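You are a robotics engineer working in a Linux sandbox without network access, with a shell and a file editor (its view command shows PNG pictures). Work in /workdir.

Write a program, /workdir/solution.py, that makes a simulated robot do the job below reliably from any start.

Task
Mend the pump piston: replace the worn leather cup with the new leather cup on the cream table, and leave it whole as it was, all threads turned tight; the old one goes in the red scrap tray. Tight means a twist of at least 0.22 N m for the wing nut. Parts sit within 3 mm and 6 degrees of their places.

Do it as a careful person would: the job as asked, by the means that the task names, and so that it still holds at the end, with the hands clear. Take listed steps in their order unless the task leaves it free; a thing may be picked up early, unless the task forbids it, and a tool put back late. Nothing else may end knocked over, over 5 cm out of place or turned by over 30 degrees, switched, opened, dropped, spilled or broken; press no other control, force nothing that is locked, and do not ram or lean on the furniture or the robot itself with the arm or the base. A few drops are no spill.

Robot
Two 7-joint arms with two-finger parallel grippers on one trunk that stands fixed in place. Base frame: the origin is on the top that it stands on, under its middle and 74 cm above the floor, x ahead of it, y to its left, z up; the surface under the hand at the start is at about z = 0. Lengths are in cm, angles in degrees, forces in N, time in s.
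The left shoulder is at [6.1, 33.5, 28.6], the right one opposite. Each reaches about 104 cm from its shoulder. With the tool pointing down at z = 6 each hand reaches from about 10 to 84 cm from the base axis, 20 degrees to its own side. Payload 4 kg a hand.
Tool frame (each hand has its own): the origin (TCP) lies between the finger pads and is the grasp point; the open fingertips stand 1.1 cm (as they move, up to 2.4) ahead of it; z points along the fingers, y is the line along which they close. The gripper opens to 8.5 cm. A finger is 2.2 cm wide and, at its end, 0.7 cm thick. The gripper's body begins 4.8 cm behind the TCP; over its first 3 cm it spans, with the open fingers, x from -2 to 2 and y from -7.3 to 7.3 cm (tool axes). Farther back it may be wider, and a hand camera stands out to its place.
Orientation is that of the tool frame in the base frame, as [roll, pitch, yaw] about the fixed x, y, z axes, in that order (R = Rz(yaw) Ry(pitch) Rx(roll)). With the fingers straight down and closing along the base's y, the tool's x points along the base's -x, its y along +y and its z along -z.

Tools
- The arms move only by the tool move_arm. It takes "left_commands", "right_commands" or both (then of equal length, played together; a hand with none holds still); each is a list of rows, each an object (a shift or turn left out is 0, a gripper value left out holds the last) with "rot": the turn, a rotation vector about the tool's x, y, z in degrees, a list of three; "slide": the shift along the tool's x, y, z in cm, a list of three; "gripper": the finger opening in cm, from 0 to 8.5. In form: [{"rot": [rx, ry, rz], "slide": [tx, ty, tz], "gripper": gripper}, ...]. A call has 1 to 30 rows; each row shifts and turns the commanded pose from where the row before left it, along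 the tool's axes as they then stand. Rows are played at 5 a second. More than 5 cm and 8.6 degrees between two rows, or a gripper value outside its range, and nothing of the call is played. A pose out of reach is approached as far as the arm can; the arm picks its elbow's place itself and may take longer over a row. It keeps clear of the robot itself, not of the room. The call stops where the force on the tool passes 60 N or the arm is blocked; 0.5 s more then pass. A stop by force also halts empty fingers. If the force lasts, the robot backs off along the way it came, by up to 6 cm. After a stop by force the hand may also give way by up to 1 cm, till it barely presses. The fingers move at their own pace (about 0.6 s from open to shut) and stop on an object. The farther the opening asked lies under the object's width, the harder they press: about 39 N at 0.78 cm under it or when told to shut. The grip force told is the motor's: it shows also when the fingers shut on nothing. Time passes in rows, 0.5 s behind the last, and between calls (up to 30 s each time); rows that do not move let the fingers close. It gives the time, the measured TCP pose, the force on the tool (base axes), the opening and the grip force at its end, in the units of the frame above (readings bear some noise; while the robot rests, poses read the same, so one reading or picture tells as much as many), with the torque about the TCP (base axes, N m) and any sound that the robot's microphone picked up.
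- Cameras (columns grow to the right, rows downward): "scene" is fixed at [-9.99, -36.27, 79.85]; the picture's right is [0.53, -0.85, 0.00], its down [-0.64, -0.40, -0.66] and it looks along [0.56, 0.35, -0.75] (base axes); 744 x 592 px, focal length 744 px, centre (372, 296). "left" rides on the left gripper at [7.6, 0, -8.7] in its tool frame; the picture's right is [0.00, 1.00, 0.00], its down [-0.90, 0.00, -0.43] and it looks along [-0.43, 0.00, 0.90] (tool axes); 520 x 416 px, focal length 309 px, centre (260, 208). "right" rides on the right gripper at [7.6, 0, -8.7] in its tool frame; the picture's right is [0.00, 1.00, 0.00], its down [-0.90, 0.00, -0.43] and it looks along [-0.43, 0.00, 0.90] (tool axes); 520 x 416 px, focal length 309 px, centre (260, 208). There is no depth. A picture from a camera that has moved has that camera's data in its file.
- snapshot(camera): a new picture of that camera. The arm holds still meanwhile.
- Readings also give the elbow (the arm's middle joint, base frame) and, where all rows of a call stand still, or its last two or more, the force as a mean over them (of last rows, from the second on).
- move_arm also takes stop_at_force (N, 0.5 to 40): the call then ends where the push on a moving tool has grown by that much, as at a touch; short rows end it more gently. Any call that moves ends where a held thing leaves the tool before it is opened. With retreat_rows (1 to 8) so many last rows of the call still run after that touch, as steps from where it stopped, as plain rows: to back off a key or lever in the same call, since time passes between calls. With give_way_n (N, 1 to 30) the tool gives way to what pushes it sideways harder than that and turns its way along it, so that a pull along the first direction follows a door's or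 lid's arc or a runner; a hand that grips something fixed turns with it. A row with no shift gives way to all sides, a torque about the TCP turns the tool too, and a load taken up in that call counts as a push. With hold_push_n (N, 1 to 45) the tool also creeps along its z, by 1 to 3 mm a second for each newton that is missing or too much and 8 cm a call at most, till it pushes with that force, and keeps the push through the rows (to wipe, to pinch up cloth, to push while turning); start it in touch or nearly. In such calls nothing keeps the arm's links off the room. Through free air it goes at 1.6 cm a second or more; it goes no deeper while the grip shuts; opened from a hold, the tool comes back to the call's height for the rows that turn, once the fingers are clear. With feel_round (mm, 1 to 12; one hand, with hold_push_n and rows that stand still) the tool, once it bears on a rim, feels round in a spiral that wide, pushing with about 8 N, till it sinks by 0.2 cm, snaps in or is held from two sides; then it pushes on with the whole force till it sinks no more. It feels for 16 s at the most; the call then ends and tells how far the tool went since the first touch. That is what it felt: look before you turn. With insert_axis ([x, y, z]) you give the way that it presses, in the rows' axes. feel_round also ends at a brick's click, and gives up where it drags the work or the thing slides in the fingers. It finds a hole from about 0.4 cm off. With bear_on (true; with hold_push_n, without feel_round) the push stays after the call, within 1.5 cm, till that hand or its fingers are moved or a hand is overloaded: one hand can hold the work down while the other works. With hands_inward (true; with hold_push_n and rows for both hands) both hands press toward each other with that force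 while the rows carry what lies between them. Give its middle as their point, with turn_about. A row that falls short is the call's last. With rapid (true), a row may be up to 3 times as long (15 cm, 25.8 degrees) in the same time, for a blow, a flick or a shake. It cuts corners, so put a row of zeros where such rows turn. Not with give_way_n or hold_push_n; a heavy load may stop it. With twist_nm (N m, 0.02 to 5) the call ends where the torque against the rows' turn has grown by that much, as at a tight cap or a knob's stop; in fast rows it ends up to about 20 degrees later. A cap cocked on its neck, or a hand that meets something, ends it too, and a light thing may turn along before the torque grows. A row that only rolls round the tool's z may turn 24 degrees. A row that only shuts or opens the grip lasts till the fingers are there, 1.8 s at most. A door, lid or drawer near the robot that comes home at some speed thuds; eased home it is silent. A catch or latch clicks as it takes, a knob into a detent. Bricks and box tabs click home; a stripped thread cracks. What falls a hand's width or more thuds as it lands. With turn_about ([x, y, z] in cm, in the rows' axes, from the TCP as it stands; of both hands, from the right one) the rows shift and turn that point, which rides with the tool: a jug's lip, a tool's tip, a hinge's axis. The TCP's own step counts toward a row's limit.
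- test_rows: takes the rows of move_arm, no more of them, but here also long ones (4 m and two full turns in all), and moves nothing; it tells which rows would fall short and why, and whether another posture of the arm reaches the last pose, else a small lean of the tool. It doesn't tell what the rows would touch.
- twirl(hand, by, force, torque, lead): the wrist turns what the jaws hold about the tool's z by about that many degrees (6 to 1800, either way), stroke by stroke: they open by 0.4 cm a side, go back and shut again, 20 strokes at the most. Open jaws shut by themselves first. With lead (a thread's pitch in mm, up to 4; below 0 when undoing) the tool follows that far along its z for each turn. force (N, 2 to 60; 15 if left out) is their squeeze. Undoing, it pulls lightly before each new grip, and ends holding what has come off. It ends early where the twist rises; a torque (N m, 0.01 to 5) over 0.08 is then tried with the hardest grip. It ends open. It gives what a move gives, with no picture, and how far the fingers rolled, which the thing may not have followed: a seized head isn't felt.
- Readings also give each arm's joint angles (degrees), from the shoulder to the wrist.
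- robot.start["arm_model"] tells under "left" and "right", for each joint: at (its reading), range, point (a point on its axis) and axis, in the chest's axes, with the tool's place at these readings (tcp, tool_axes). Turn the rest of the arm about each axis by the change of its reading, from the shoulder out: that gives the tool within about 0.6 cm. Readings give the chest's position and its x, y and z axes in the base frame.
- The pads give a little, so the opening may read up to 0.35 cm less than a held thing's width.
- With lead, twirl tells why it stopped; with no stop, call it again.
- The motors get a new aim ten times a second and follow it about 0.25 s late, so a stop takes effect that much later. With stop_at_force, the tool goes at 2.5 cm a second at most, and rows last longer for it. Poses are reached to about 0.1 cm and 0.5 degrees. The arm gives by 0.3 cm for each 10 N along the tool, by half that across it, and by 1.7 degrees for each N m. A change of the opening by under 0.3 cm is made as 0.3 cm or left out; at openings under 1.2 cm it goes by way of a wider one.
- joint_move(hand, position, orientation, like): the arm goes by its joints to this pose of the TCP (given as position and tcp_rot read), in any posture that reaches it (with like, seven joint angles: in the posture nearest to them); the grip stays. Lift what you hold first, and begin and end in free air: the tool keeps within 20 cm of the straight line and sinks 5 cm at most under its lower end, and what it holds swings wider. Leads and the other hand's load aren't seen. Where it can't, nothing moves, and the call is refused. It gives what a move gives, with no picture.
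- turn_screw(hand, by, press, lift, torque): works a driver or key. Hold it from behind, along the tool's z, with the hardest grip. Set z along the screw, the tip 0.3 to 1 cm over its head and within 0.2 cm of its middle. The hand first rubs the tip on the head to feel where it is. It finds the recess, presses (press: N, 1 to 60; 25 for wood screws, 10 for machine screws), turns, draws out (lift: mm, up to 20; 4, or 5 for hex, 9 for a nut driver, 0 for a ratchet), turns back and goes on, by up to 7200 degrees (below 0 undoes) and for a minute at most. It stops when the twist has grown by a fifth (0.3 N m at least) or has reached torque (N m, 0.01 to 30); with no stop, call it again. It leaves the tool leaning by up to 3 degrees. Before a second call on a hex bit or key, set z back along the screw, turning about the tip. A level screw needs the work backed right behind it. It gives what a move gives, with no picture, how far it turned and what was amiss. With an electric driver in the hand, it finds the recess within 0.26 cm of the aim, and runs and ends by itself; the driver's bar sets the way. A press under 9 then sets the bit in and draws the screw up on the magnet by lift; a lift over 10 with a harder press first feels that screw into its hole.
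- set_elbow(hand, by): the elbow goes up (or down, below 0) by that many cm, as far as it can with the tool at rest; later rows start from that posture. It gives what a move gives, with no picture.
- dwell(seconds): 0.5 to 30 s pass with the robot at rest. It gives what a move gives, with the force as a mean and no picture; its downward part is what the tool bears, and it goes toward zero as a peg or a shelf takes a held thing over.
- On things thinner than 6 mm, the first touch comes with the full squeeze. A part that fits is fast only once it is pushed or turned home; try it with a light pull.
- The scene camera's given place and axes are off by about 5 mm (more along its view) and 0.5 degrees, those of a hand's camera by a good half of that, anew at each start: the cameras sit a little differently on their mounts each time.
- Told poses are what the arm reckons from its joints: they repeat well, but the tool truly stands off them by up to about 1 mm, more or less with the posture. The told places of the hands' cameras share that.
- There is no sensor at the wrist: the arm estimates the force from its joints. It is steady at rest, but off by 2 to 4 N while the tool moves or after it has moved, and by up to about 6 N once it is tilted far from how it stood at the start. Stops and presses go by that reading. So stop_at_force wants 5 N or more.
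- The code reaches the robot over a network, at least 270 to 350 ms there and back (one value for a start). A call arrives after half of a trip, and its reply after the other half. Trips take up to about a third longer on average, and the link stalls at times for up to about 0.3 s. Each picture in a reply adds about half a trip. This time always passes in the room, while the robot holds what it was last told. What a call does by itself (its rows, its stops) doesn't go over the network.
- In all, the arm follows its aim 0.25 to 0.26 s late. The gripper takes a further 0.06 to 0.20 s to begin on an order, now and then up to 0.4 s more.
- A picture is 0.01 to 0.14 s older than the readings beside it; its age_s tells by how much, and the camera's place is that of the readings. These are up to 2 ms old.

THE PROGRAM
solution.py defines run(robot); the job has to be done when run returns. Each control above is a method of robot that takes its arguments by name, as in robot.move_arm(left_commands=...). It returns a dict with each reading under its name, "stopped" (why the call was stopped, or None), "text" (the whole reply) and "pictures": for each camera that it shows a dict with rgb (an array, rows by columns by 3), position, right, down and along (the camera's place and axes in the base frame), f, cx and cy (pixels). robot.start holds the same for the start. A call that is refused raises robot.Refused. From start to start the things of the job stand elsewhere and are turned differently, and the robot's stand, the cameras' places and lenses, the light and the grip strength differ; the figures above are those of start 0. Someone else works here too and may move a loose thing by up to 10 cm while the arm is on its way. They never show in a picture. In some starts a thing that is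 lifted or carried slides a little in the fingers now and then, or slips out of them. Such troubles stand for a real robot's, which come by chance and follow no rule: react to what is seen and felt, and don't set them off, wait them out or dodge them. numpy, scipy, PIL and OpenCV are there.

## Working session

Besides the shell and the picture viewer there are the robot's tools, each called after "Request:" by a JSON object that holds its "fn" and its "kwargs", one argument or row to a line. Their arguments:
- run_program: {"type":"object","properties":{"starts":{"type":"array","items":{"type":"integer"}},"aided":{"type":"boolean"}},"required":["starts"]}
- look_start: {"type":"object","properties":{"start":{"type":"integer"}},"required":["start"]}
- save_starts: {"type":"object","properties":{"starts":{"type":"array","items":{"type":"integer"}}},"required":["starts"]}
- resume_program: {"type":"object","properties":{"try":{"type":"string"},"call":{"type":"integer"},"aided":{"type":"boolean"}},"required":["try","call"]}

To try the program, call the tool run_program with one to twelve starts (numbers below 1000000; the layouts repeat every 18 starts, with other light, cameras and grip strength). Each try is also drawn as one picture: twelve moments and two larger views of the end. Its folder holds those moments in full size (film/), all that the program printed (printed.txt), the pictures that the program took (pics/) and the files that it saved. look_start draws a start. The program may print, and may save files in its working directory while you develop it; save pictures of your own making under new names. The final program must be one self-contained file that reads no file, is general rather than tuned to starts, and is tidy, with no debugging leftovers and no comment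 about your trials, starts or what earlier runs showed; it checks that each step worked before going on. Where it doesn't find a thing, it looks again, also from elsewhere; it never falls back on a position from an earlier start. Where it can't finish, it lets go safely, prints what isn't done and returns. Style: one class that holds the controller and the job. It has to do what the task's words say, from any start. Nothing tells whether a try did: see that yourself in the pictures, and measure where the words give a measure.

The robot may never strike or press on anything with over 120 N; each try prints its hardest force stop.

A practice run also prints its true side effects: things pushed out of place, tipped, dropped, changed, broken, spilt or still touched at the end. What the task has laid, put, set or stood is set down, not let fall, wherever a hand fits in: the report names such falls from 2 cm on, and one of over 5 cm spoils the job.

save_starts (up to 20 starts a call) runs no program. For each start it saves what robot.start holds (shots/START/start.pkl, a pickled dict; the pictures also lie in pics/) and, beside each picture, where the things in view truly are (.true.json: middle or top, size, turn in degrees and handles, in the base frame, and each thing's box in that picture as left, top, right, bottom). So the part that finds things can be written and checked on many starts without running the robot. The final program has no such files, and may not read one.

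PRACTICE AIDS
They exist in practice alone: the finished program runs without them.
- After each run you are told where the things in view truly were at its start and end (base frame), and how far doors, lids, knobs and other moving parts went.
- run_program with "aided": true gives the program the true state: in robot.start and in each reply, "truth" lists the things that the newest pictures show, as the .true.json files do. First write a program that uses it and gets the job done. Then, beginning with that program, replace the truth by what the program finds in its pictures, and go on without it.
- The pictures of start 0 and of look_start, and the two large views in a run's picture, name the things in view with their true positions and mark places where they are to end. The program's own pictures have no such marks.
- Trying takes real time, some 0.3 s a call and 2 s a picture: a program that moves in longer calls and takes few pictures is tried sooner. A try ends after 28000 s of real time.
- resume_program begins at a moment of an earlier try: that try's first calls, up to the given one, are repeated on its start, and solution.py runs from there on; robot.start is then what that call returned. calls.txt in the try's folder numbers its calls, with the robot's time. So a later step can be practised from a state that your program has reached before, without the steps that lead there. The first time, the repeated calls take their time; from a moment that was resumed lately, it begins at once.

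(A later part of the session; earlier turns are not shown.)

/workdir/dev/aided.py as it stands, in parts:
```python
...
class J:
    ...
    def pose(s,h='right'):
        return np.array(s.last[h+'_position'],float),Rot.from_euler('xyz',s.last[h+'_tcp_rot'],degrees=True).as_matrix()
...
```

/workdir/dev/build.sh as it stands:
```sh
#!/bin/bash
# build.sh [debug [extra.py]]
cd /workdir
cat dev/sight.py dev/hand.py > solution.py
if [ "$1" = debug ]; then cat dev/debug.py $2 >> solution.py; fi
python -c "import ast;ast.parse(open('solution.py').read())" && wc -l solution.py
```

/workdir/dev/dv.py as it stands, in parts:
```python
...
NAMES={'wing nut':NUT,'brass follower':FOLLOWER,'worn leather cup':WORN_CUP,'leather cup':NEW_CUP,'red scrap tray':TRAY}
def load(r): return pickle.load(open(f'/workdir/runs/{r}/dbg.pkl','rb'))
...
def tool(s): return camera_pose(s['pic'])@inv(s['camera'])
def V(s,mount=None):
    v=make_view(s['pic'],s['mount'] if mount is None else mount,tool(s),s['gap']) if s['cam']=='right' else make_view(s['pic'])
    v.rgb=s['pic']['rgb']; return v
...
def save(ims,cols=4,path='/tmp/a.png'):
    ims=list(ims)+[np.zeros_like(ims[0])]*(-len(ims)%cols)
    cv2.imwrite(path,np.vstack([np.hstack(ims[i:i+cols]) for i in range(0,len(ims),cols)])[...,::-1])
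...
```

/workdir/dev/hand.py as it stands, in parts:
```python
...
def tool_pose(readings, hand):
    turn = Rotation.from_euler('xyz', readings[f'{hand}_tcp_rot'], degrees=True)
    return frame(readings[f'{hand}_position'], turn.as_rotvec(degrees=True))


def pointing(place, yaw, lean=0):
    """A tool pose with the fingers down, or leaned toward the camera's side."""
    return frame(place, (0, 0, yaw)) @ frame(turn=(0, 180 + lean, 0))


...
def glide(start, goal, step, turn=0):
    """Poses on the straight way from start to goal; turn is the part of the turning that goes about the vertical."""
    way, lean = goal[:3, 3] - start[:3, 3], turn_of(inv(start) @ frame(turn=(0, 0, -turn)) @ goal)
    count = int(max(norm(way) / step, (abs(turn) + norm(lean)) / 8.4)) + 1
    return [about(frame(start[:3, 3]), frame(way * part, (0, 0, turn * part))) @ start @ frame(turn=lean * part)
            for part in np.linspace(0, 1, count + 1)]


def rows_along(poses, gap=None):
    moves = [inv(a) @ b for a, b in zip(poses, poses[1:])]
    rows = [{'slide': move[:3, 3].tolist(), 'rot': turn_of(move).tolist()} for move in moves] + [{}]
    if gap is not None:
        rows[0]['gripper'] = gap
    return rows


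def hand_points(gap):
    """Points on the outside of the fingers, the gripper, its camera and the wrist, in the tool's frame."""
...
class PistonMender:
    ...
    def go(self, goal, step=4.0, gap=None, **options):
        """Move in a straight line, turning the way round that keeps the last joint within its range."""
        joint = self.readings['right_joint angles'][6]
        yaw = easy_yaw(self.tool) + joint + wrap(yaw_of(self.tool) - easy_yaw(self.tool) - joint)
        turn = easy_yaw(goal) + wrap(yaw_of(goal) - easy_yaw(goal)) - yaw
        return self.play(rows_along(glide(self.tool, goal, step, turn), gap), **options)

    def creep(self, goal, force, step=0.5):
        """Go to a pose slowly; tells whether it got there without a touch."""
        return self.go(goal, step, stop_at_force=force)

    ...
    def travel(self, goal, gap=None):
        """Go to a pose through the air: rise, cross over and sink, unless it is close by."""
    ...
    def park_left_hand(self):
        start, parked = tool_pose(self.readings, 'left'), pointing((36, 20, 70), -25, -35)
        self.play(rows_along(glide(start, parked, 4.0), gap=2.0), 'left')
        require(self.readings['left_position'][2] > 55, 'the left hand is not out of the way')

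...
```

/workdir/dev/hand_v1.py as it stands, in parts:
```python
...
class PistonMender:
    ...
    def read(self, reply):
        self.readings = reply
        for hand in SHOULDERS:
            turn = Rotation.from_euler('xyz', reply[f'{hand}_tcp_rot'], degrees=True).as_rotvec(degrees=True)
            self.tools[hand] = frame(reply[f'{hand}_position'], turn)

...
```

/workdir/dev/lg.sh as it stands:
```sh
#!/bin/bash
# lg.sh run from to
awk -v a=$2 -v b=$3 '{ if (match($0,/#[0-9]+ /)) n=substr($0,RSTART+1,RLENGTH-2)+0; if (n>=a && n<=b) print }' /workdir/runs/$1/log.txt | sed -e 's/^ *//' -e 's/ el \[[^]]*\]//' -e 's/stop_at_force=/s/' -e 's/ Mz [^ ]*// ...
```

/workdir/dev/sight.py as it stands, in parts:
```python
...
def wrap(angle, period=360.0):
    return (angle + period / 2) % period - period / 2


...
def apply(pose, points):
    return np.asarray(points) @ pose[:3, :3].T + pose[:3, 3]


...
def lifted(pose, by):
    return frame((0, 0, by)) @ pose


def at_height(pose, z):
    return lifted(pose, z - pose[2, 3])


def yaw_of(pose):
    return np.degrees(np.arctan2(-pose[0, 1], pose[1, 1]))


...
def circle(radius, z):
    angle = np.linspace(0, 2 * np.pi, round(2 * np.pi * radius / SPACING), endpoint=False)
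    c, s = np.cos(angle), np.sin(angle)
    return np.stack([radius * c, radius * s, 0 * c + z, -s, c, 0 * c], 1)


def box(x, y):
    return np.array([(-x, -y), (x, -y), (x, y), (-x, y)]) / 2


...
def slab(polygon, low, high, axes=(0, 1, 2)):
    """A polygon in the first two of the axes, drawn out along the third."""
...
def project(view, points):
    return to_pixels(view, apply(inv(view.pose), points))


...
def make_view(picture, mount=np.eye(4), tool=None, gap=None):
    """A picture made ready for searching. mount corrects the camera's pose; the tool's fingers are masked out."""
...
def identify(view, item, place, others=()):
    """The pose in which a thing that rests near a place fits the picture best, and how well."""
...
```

View /tmp/a.png

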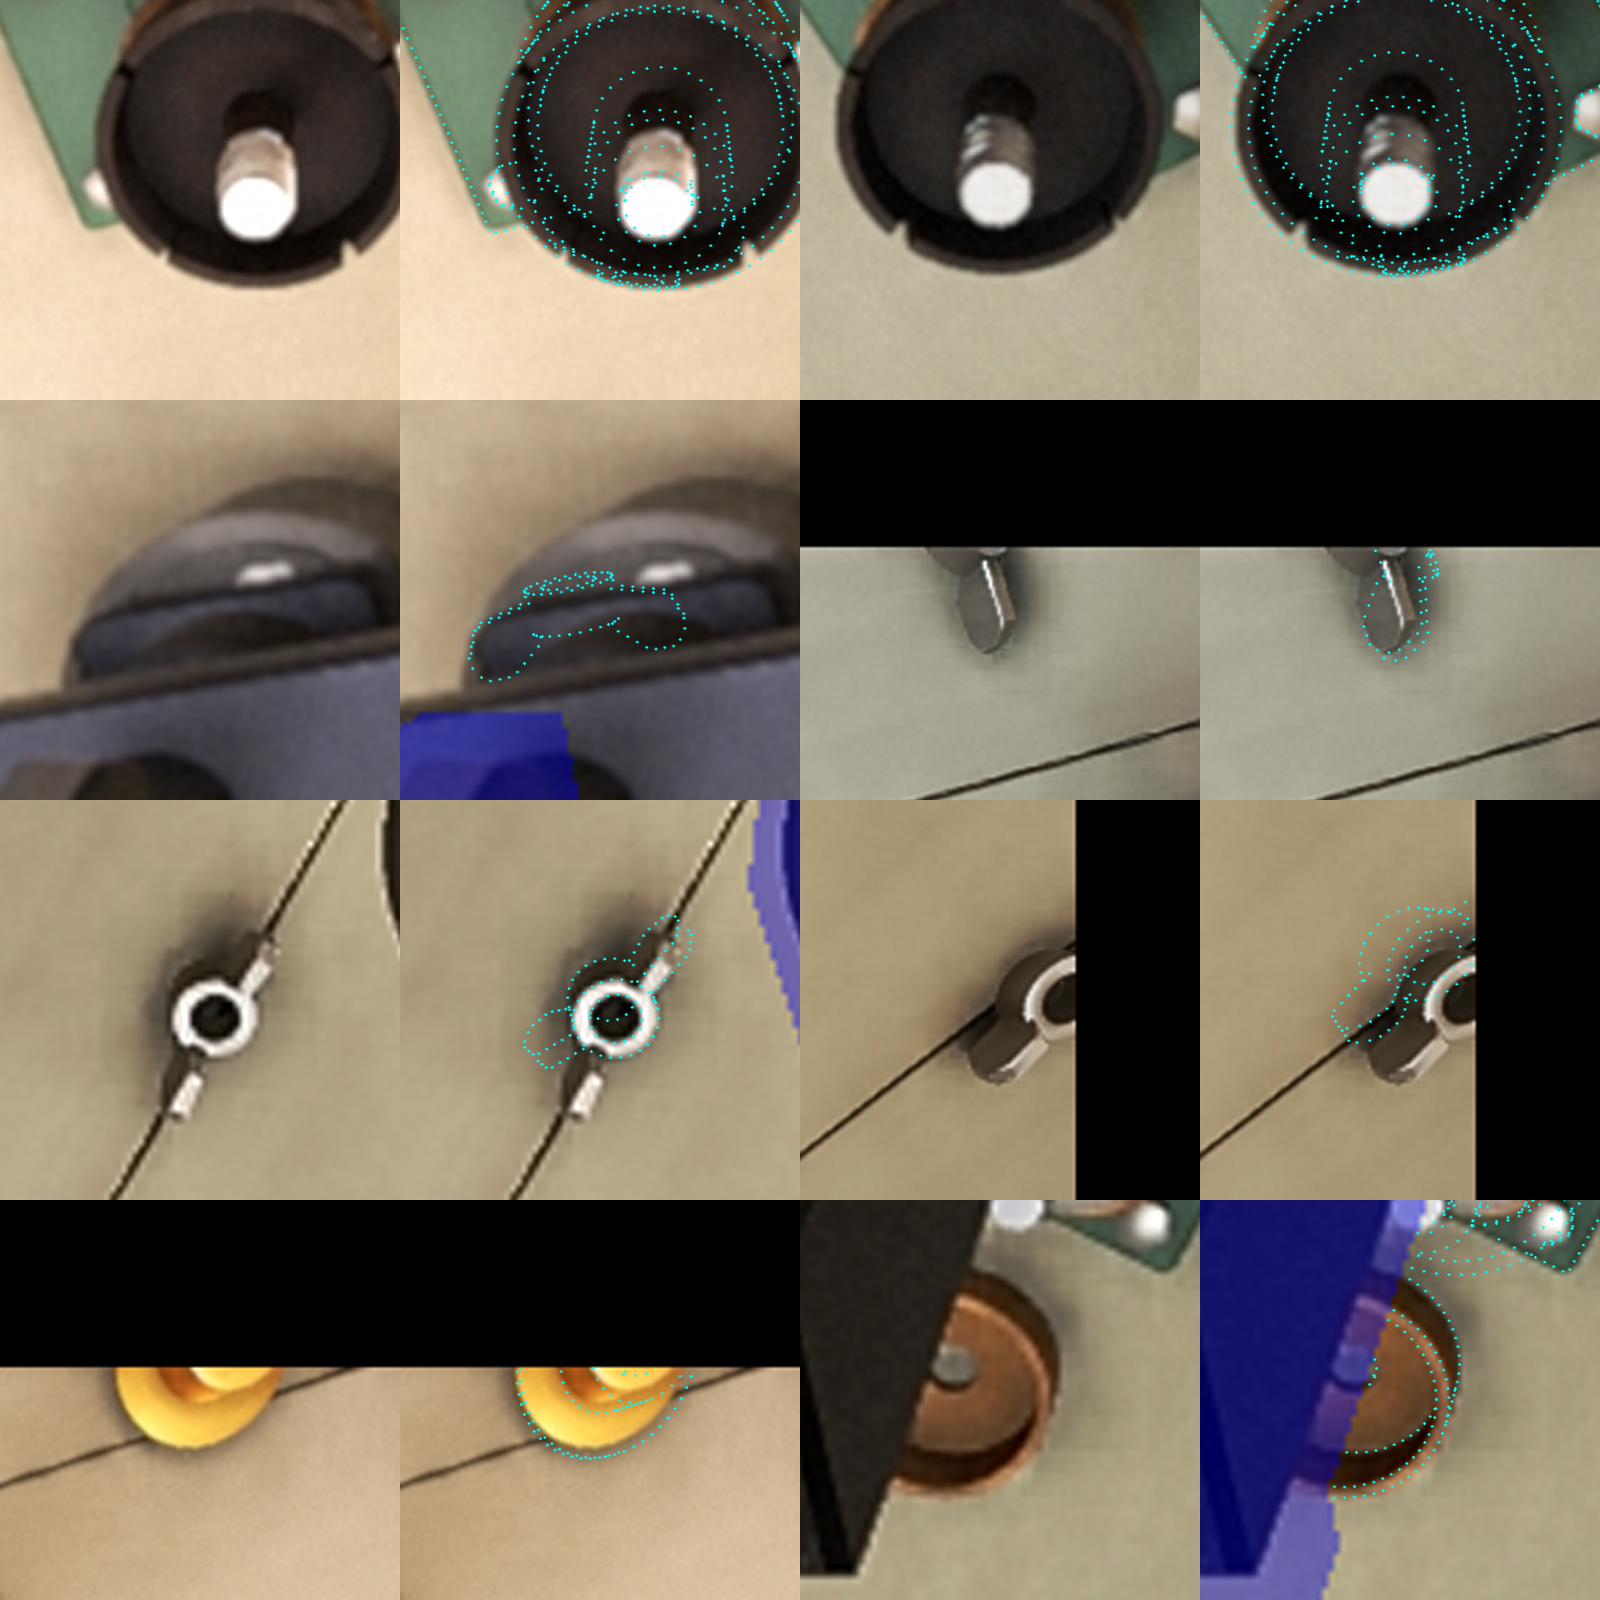

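```bash
cd /workdir && cat > /tmp/t7.py <<'E'
exec(open('/workdir/dev/dv.py').read())
from multiprocessing import Pool
def f(r):
    d=load(r.split('/')[-1]); out=[]
    for s in d['shots']:
        if s['cam']!='right' or s['held'] or 'piston' not in s['places']: continue
        T=tool(s)
        for name in ('leather cup','brass follower','wing nut','worn leather cup'):
            t=s['truth'].get(name); it=NAMES[name]
            if not t or t['centre'][2]>1.7 or t['tilt']>5 or T[2,3]>17.6 or norm(T[:2,3]-t['centre'][:2])>1.5: continue
            v=V(s); sc=[]
            for rest in it.rests:
                one=SimpleNamespace(**{**vars(it),'rests':[rest]}); sc.append(identify(v,one,(*t['centre'][:2],0.4 if name[:4]=='worn' else 0))[1])
            out.append((name,r[-2:],s['n'],round(T[2,3]),round(sc[0],2),round(sc[0]-max(sc[1:]),2)))
    return out
with Pool(2) as P: out=sum(P.map(f,sorted(glob.glob('/workdir/runs/016_start*'))),[])
for name in NAMES:
    for lo,hi in ((0,4),(4,9),(9,13),(13,19)):
        o=[x for x in out if x[0]==name and lo<=x[3]<hi]
        if o: print(name,lo,hi,len(o),'score min',min(x[4] for x in o),'margins',sorted(float(x[5]) for x in o)[:6],'med',np.median([x[5] for x in o]))
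E
time python /tmp/t7.py
```

```text
wing nut 0 4 7 score min 0.44 margins [0.18, 0.23, 0.24, 0.31, 0.31, 0.34] med 0.31
wing nut 4 9 15 score min 0.43 margins [0.11, 0.12, 0.13, 0.14, 0.14, 0.15] med 0.16
wing nut 9 13 10 score min 0.47 margins [0.09, 0.11, 0.13, 0.13, 0.15, 0.15] med 0.15
wing nut 13 19 15 score min 0.45 margins [0.04, 0.05, 0.07, 0.07, 0.07, 0.07] med 0.08
brass follower 4 9 20 score min 0.62 margins [0.25, 0.26, 0.26, 0.29, 0.29, 0.3] med 0.31
brass follower 9 13 12 score min 0.61 margins [0.24, 0.25, 0.28, 0.28, 0.29, 0.3] med 0.3
brass follower 13 19 10 score min 0.62 margins [0.21, 0.23, 0.23, 0.24, 0.26, 0.26] med 0.26
worn leather cup 9 13 10 score min 0.49 margins [0.04, 0.04, 0.1, 0.1, 0.11, 0.12] med 0.11499999999999999
leather cup 0 4 10 score min 0.63 margins [0.22, 0.22, 0.22, 0.22, 0.23, 0.23] med 0.23
leather cup 4 9 11 score min 0.62 margins [0.17, 0.2, 0.21, 0.23, 0.23, 0.24] med 0.24
leather cup 13 19 10 score min 0.55 margins [0.05, 0.05, 0.08, 0.08, 0.09, 0.1] med 0.095
real	0m51.426s
user	1m39.967s
sys	0m0.615s
```

View /workdir/start0/pics/000_scene.png

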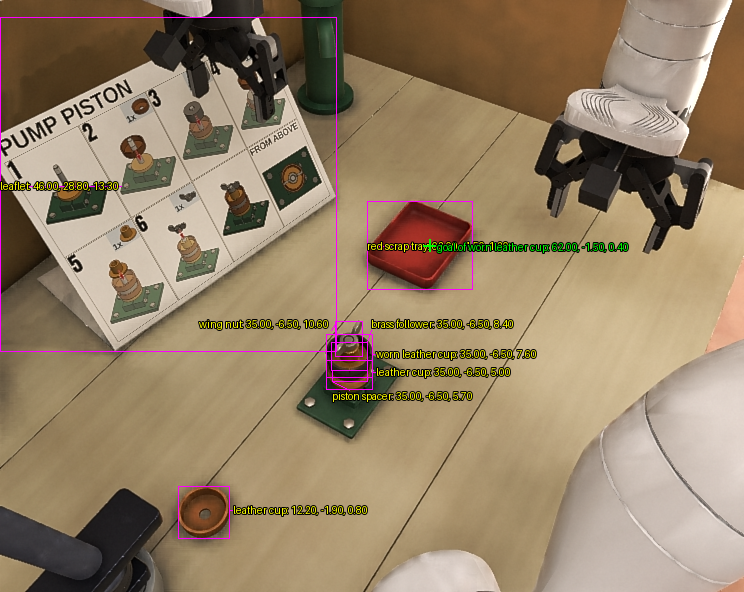

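```bash
cd /workdir && cat > /tmp/x1.py <<'E'

def _main(m):
    m.park_left_hand()
    m.travel(pointing((30,-25,25),-150))
    for goal in (pointing((27,-22,8),-163,15),pointing((30,-20,3),-163,0),pointing((7,3.5,2.6),-100,0),pointing((7,3.5,2.6),-20,0),pointing((7,3.5,2.6),20,40),pointing((100,3.5,2.6),-150,0)):
        p=glide(m.tool,at_height(goal,16.5),400,wrap(yaw_of(goal)-yaw_of(m.tool)))
        r=m.robot.r.test_rows(right_commands=rows_along([m.tool,at_height(goal,16.5),goal])[:-1])
        print({k:v for k,v in r.items() if k!='pictures'})
    m.go(pointing((26,-22,12),-150,0),gap=5.2)
    m.go(pointing((26,-22,12),170,70))
    for yaw in (170,):
        m.creep(pointing((26,-22,0),yaw,70),6,0.3)
        m.robot.snapshot(camera='scene')
        m.go(lifted(m.tool,4))
    for lean in (65,60,55):
        m.go(pointing((26,-22,5),170,lean))
        m.creep(pointing((26,-22,0),170,lean),6,0.2)
    m.robot.snapshot(camera='scene')
    m.go(lifted(m.tool,10))
E
dev/build.sh debug /tmp/x1.py
```

```text
1160 solution.py
```

Request:
{"fn": "run_program", "kwargs": {
  "starts": [0],
  "aided": true
}}

```text
start 0: the program ran to its end; ended at 43 s after 29 calls; force stops 0; side effects: none; picture: runs/017_start0/film.png
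truly, at the start (base frame, cm): leather cup middle [35.0, -6.5, 5.0], turned 0.0 degrees; piston spacer middle [35.0, -6.5, 5.7], turned 0.0 degrees; leather cup middle [12.2, -1.9, 0.8], turned -97.0 degrees; brass follower middle [35.0, -6.5, 8.4], turned 0.0 degrees; wing nut middle [35.0, -6.5, 10.6], turned 0.0 degrees; worn leather cup middle [35.0, -6.5, 7.6], turned 0.0 degrees; pump scrap top [62.0, -1.5, 0.4], turned 0.0 degrees; leaflet middle [46.0, 28.8, 13.3], turned -10.0 degrees; red scrap tray middle [62.0, -1.5, 1.2], turned 0.0 degrees
truly, at the end (base frame, cm): leather cup middle [35.0, -6.5, 5.0], turned 0.0 degrees; piston spacer middle [35.0, -6.5, 5.7], turned 0.0 degrees; leather cup middle [12.2, -1.9, 0.8], turned -97.0 degrees; brass follower middle [35.0, -6.5, 8.4], turned 0.0 degrees; wing nut middle [35.0, -6.5, 10.6], turned 0.0 degrees; worn leather cup middle [35.0, -6.5, 7.6], turned 0.0 degrees; pump scrap top [62.0, -1.5, 0.4], turned 0.0 degrees
ize': [5.2, 2.1, 2.1], 'yaw': 0.0, 'tilt': 0, 'foot_top_z': [9.6, 11.7]}, {'name': 'worn leather cup', 'centre': [35.0, -6.5, 7.6], 'size': [5.6, 5.6, 1.6], 'yaw': 0.0, 'tilt': 0, 'foot_top_z': [6.8, 8.4]}, {'name': 'pump scrap', 'top': [62.0, -1.5, 0.4], 'size': [13.4, 10.4], 'yaw': 0.0}]}
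{'stopped': None, 'text': 'every row is in reach', 'every row is in reach': '', 'truth': [{'name': 'leather cup', 'centre': [35.0, -6.5, 5.0], 'size': [5.6, 5.6, 1.6], 'yaw': 0.0, 'tilt': 0, 'foot_top_z': [4.2, 5.8]}, {'name': 'piston spacer', 'centre': [35.0, -6.5, 5.7], 'size': [4.4, 4.4, 2.2], 'yaw': 0.0, 'tilt': 0, 'foot_top_z': [4.6, 6.8]}, {'name': 'leather cup', 'centre': [12.2, -1.9, 0.8], 'size': [5.6, 5.6, 1.6], 'yaw': -97.0, 'tilt': 0, 'foot_top_z': [0.0, 1.6]}, {'name': 'brass follower', 'centre': [35.0, -6.5, 8.4], 'size': [4.4, 4.4, 2.4], 'yaw': 0.0, 'tilt': 0, 'foot_top_z': [7.2, 9.6]}, {'name': 'wing nut', 'centre': [35.0, -6.5, 10.6], 'size': [5.2, 2.1, 2.1], 'yaw': 0.0, 'tilt': 0, 'foot_top_z': [9.6, 11.7]}, {'name': 'worn leather cup', 'centre': [35.0, -6.5, 7.6], 'size': [5.6, 5.6, 1.6], 'yaw': 0.0, 'tilt': 0, 'foot_top_z': [6.8, 8.4]}, {'name': 'pump scrap', 'top': [62.0, -1.5, 0.4], 'size': [13.4, 10.4], 'yaw': 0.0}]}
{'stopped': None, 'text': 'right hand would fall short: row 1, 2 (row 1: joint 4 at its end (1 is at the shoulder); short by 31.0 cm and 0.0 degrees; no clear posture reaches the last pose from here)', 'right hand would fall short': 'row 1, 2 (row 1: joint 4 at its end (1 is at the shoulder); short by 31.0 cm and 0.0 degrees; no clear posture reaches the last pose from here)', 'truth': [{'name': 'leather cup', 'centre': [35.0, -6.5, 5.0], 'size': [5.6, 5.6, 1.6], 'yaw': 0.0, 'tilt': 0, 'foot_top_z': [4.2, 5.8]}, {'name': 'piston spacer', 'centre': [35.0, -6.5, 5.7], 'size': [4.4, 4.4, 2.2], 'yaw': 0.0, 'tilt': 0, 'foot_top_z': [4.6, 6.8]}, {'name': 'leather cup', 'centre': [12.2, -1.9, 0.8], 'size': [5.6, 5.6, 1.6], 'yaw': -97.0, 'tilt': 0, 'foot_top_z': [0.0, 1.6]}, {'name': 'brass follower', 'centre': [35.0, -6.5, 8.4], 'size': [4.4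, 4.4, 2.4], 'yaw': 0.0, 'tilt': 0, 'foot_top_z': [7.2, 9.6]}, {'name': 'wing nut', 'centre': [35.0, -6.5, 10.6], 'size': [5.2, 2.1, 2.1], 'yaw': 0.0, 'tilt': 0, 'foot_top_z': [9.6, 11.7]}, {'name': 'worn leather cup', 'centre': [35.0, -6.5, 7.6], 'size': [5.6, 5.6, 1.6], 'yaw': 0.0, 'tilt': 0, 'foot_top_z': [6.8, 8.4]}, {'name': 'pump scrap', 'top': [62.0, -1.5, 0.4], 'size': [13.4, 10.4], 'yaw': 0.0}]}
```

```bash
cd /workdir && grep -o "'text': '[^']*'" runs/017_start0/printed.txt; dev/lg.sh 017_start0 1 40 | grep -v "^T" | cut -c1-140; ls runs/017_start0/pics; python - <<'E'
import cv2,glob,numpy as np
f=sorted(glob.glob('/workdir/runs/017_start0/pics/*scene.png'))[1:]
cv2.imwrite('/tmp/a.png',np.hstack([cv2.imread(x) for x in f]))
E
```

```text
'text': 'right hand would fall short: row 2 (row 2: joint 4 at its end (1 is at the shoulder); short by 7.6 cm and 0.0 degrees; no clear posture reaches the last pose from here; it does with the tool turned by [-13.0, 7.0, -3.0] degrees about the base axes)'
'text': 'every row is in reach'
'text': 'every row is in reach'
'text': 'right hand would fall short: row 1, 2 (row 1: joint 4 at its end (1 is at the shoulder); short by 31.0 cm and 0.0 degrees; no clear posture reaches the last pose from here)'
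#1 l12 3.6 [36.07,20.08,69.93] y-25 l35 F [0.3,0.1,-1.1] g 1.99 0.1 j7 175.3 
#2 r19 8.2 [30.09,-24.94,31.45] y-150 l0 F [0.9,0.1,0.0] g 8.53 0.1 j7 30.6 
#3 r3 9.7 [29.91,-25.04,25.02] y-150 l0 F [-1.1,-0.3,-0.1] g 8.53 0.0 j7 23.9 
#4 r5 14.5 [25.93,-21.96,12.0] y-150 l0 F [0.4,-0.8,-0.3] g 5.25 0.0 j7 -30.2 
#5 r15 15.9 [25.98,-21.96,12.05] y-154 l7 F [0.3,-0.8,-0.3] g 5.25 0.0 j7 -41.4 ['OOR: row 2 (row 2: joint 4 at its end (1 is at the shoul']
#6 r30 17.5 [26.21,-21.83,11.99] y-154 l8 F [-0.8,-0.4,-0.3] g 5.25 0.0 j7 -72.3 s6 ['OOR: row 3 (row 3: joint 4 at its end (1 is at the sho
#7 r12 18.5 [26.22,-21.82,12.03] y-155 l8 F [-0.6,-0.3,-0.5] g 5.25 0.1 j7 -73.4 s6 ['OOR: row 1 (row 1: joint 4 at its end (1 is at the sho
#8 snap scene
#9 r3 20.6 [26.24,-21.87,16.08] y-155 l8 F [-0.4,0.9,-0.8] g 5.25 0.0 j7 -64.6 
#10 r12 22.1 [26.31,-21.81,15.16] y-158 l13 F [0.0,0.2,-1.2] g 5.25 0.1 j7 -57.7 ['OOR: row 2 (row 2: joint 4 at its end (1 is at the shoul'
#11 r30 26.4 [27.49,-20.96,15.03] y-161 l15 F [0.4,-0.6,-0.5] g 5.25 0.0 j7 -62.0 s6 ['OOR: row 17 (row 17: joint 4 at its end (1 is at the 
#12 r30 28.9 [27.83,-20.62,14.97] y-163 l16 F [0.2,-0.8,-1.0] g 5.25 0.1 j7 -73.9 s6 ['OOR: row 8 (row 8: joint 4 at its end (1 is at the sh
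#13 r17 30.2 [27.77,-20.55,14.92] y-164 l17 F [-0.4,-0.8,-0.5] g 5.25 0.1 j7 -76.4 s6 ['OOR: row 2 (row 2: joint 4 at its end (1 is at the s
#14 r10 31.3 [27.88,-20.47,14.94] y-164 l17 F [-1.0,0.4,-0.2] g 5.25 0.0 j7 -77.0 ['OOR: row 1 (row 1: joint 4 at its end (1 is at the shoul
#15 r30 32.6 [27.94,-20.38,14.94] y-164 l17 F [0.0,-0.1,-0.3] g 5.25 0.1 j7 -80.3 s6 ['OOR: row 2 (row 2: joint 4 at its end (1 is at the sh
#16 r30 33.9 [28.01,-20.35,14.87] y-164 l18 F [0.1,0.1,-0.3] g 5.25 0.2 j7 -83.6 s6 ['OOR: row 2 (row 2: joint 4 at its end (1 is at the sho
#17 r17 35.2 [27.96,-20.27,14.89] y-165 l18 F [0.1,-0.5,-0.1] g 5.25 0.0 j7 -84.6 s6 ['OOR: row 2 (row 2: joint 4 at its end (1 is at the sh
#18 r9 36.3 [28.06,-20.2,14.86] y-165 l18 F [0.4,-0.6,1.1] g 5.25 0.0 j7 -85.4 ['OOR: row 1 (row 1: joint 4 at its end (1 is at the shoul']
#19 r30 37.6 [28.15,-20.14,14.82] y-165 l18 F [-0.2,-0.5,0.3] g 5.25 0.1 j7 -87.9 s6 ['OOR: row 2 (row 2: joint 4 at its end (1 is at the sh
#20 r30 38.9 [28.15,-20.19,14.71] y-166 l18 F [0.1,0.1,0.3] g 5.25 0.0 j7 -92.0 s6 ['OOR: row 2 (row 2: joint 4 at its end (1 is at the shou
#21 r17 40.2 [28.13,-20.12,14.67] y-167 l18 F [-1.1,-1.2,0.2] g 5.25 0.0 j7 -93.4 s6 ['OOR: row 2 (row 2: joint 4 at its end (1 is at the sh
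#22 snap scene
#23 r4 42.6 [28.09,-20.02,24.71] y-167 l18 F [-0.7,-0.5,-0.9] g 5.25 0.1 j7 -79.0 
000_left.json
000_left.png
000_right.json
000_right.png
000_scene.json
000_scene.png
016_scene.json
016_scene.png
033_scene.json
033_scene.png
```

View /tmp/a.png

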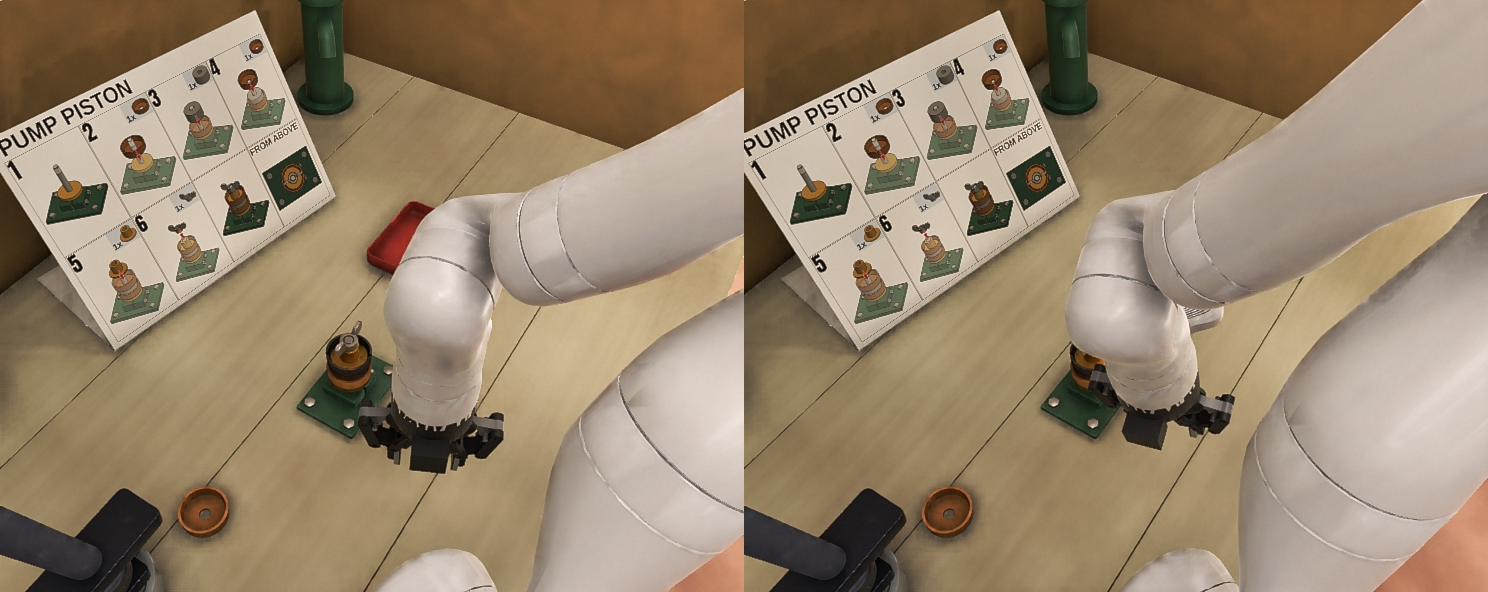

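View /workdir/runs/017_start0/film.png

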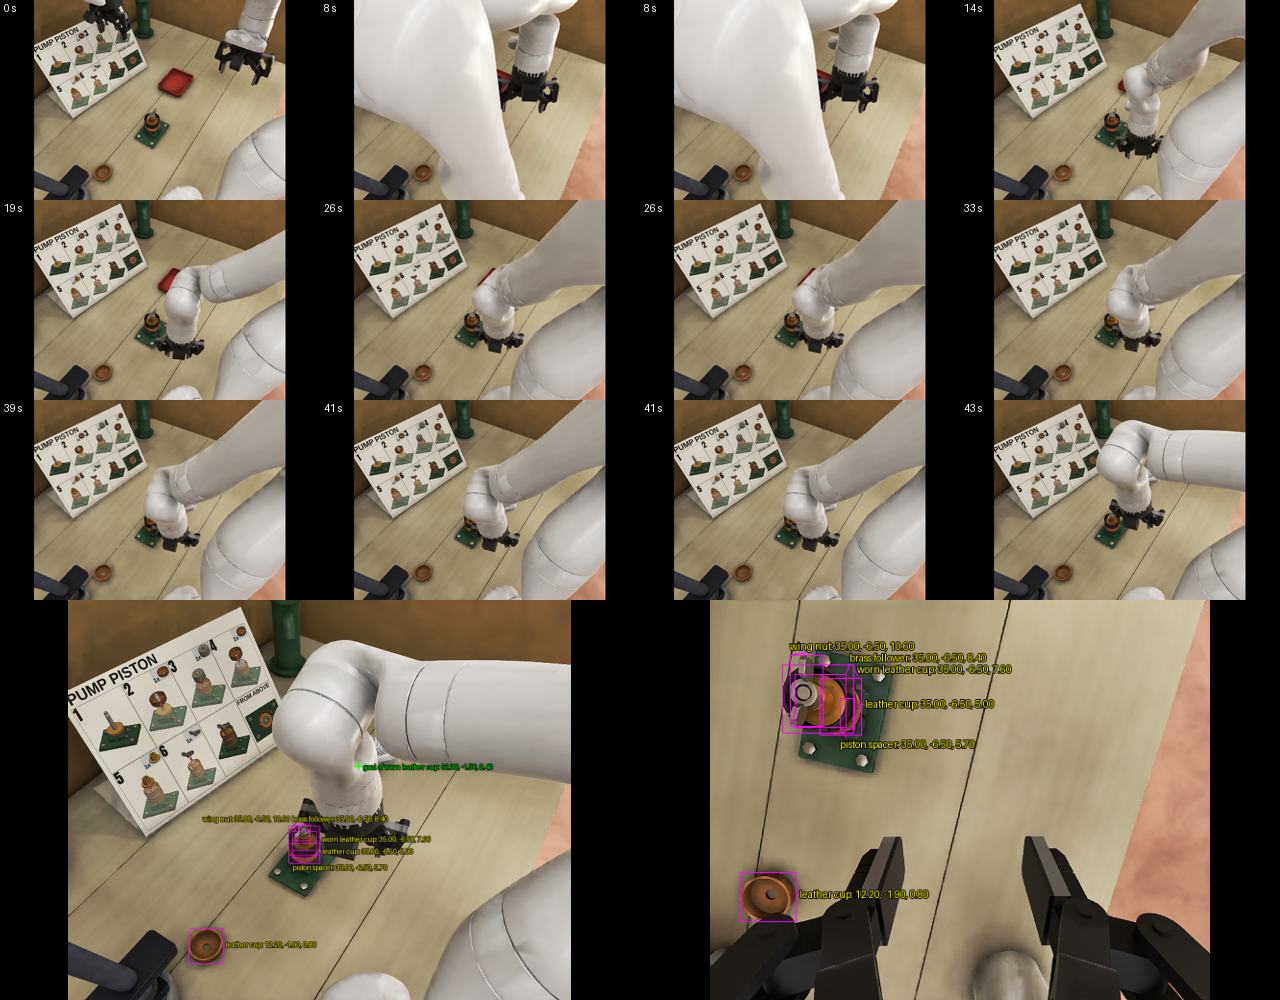

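```bash
cd /workdir && cat > /tmp/t8.py <<'E'
exec(open('/workdir/dev/dv.py').read())
import json
def cam(p):
    j=json.load(open(p.replace('.png','.json'))); j['rgb']=cv2.imread(p)[...,::-1].copy(); return j
S=pickle.load(open('/workdir/shots/0/start.pkl','rb'))
d=load('017_start0')
cases=[(S['pictures']['scene'],tool_pose(S,'right'),8.5),(d['shots'][0]['pic'],pointing((26.22,-21.82,12.03),-155,8),5.25),(d['shots'][1]['pic'],pointing((28.13,-20.12,14.67),-167,18),5.25),(S['pictures']['scene'],tool_pose(S,'left'),8.5)]
ims=[]
for pic,T,g in cases:
    v=make_view(pic); P=apply(T,(0,0,-8)); u,w=project(v,P); r=13*v.f/((P-v.pose[:3,3])@v.pose[:3,2]); k=300/r
    rgb=(255*(pic['rgb']/255.)**0.6).astype(np.uint8)
    im=cv2.warpAffine(rgb,np.array([[k,0,300-u*k],[0,k,300-w*k]]),(600,600),flags=cv2.INTER_CUBIC)
    for q in (project(v,apply(T,hand_points(g)))-[u,w])*k+300: cv2.circle(im,tuple(int(x) for x in q),2,(0,255,255),-1)
    bx=slab(box(3,3)+(-5.2,0),-10.5,-7.8)
    for q in (project(v,apply(T,bx.edges[:,:3]))-[u,w])*k+300: cv2.circle(im,tuple(int(x) for x in q),1,(255,0,0),-1)
    ims.append(im)
save(ims,2)
E
python /tmp/t8.py
```

```text
(no output)
```

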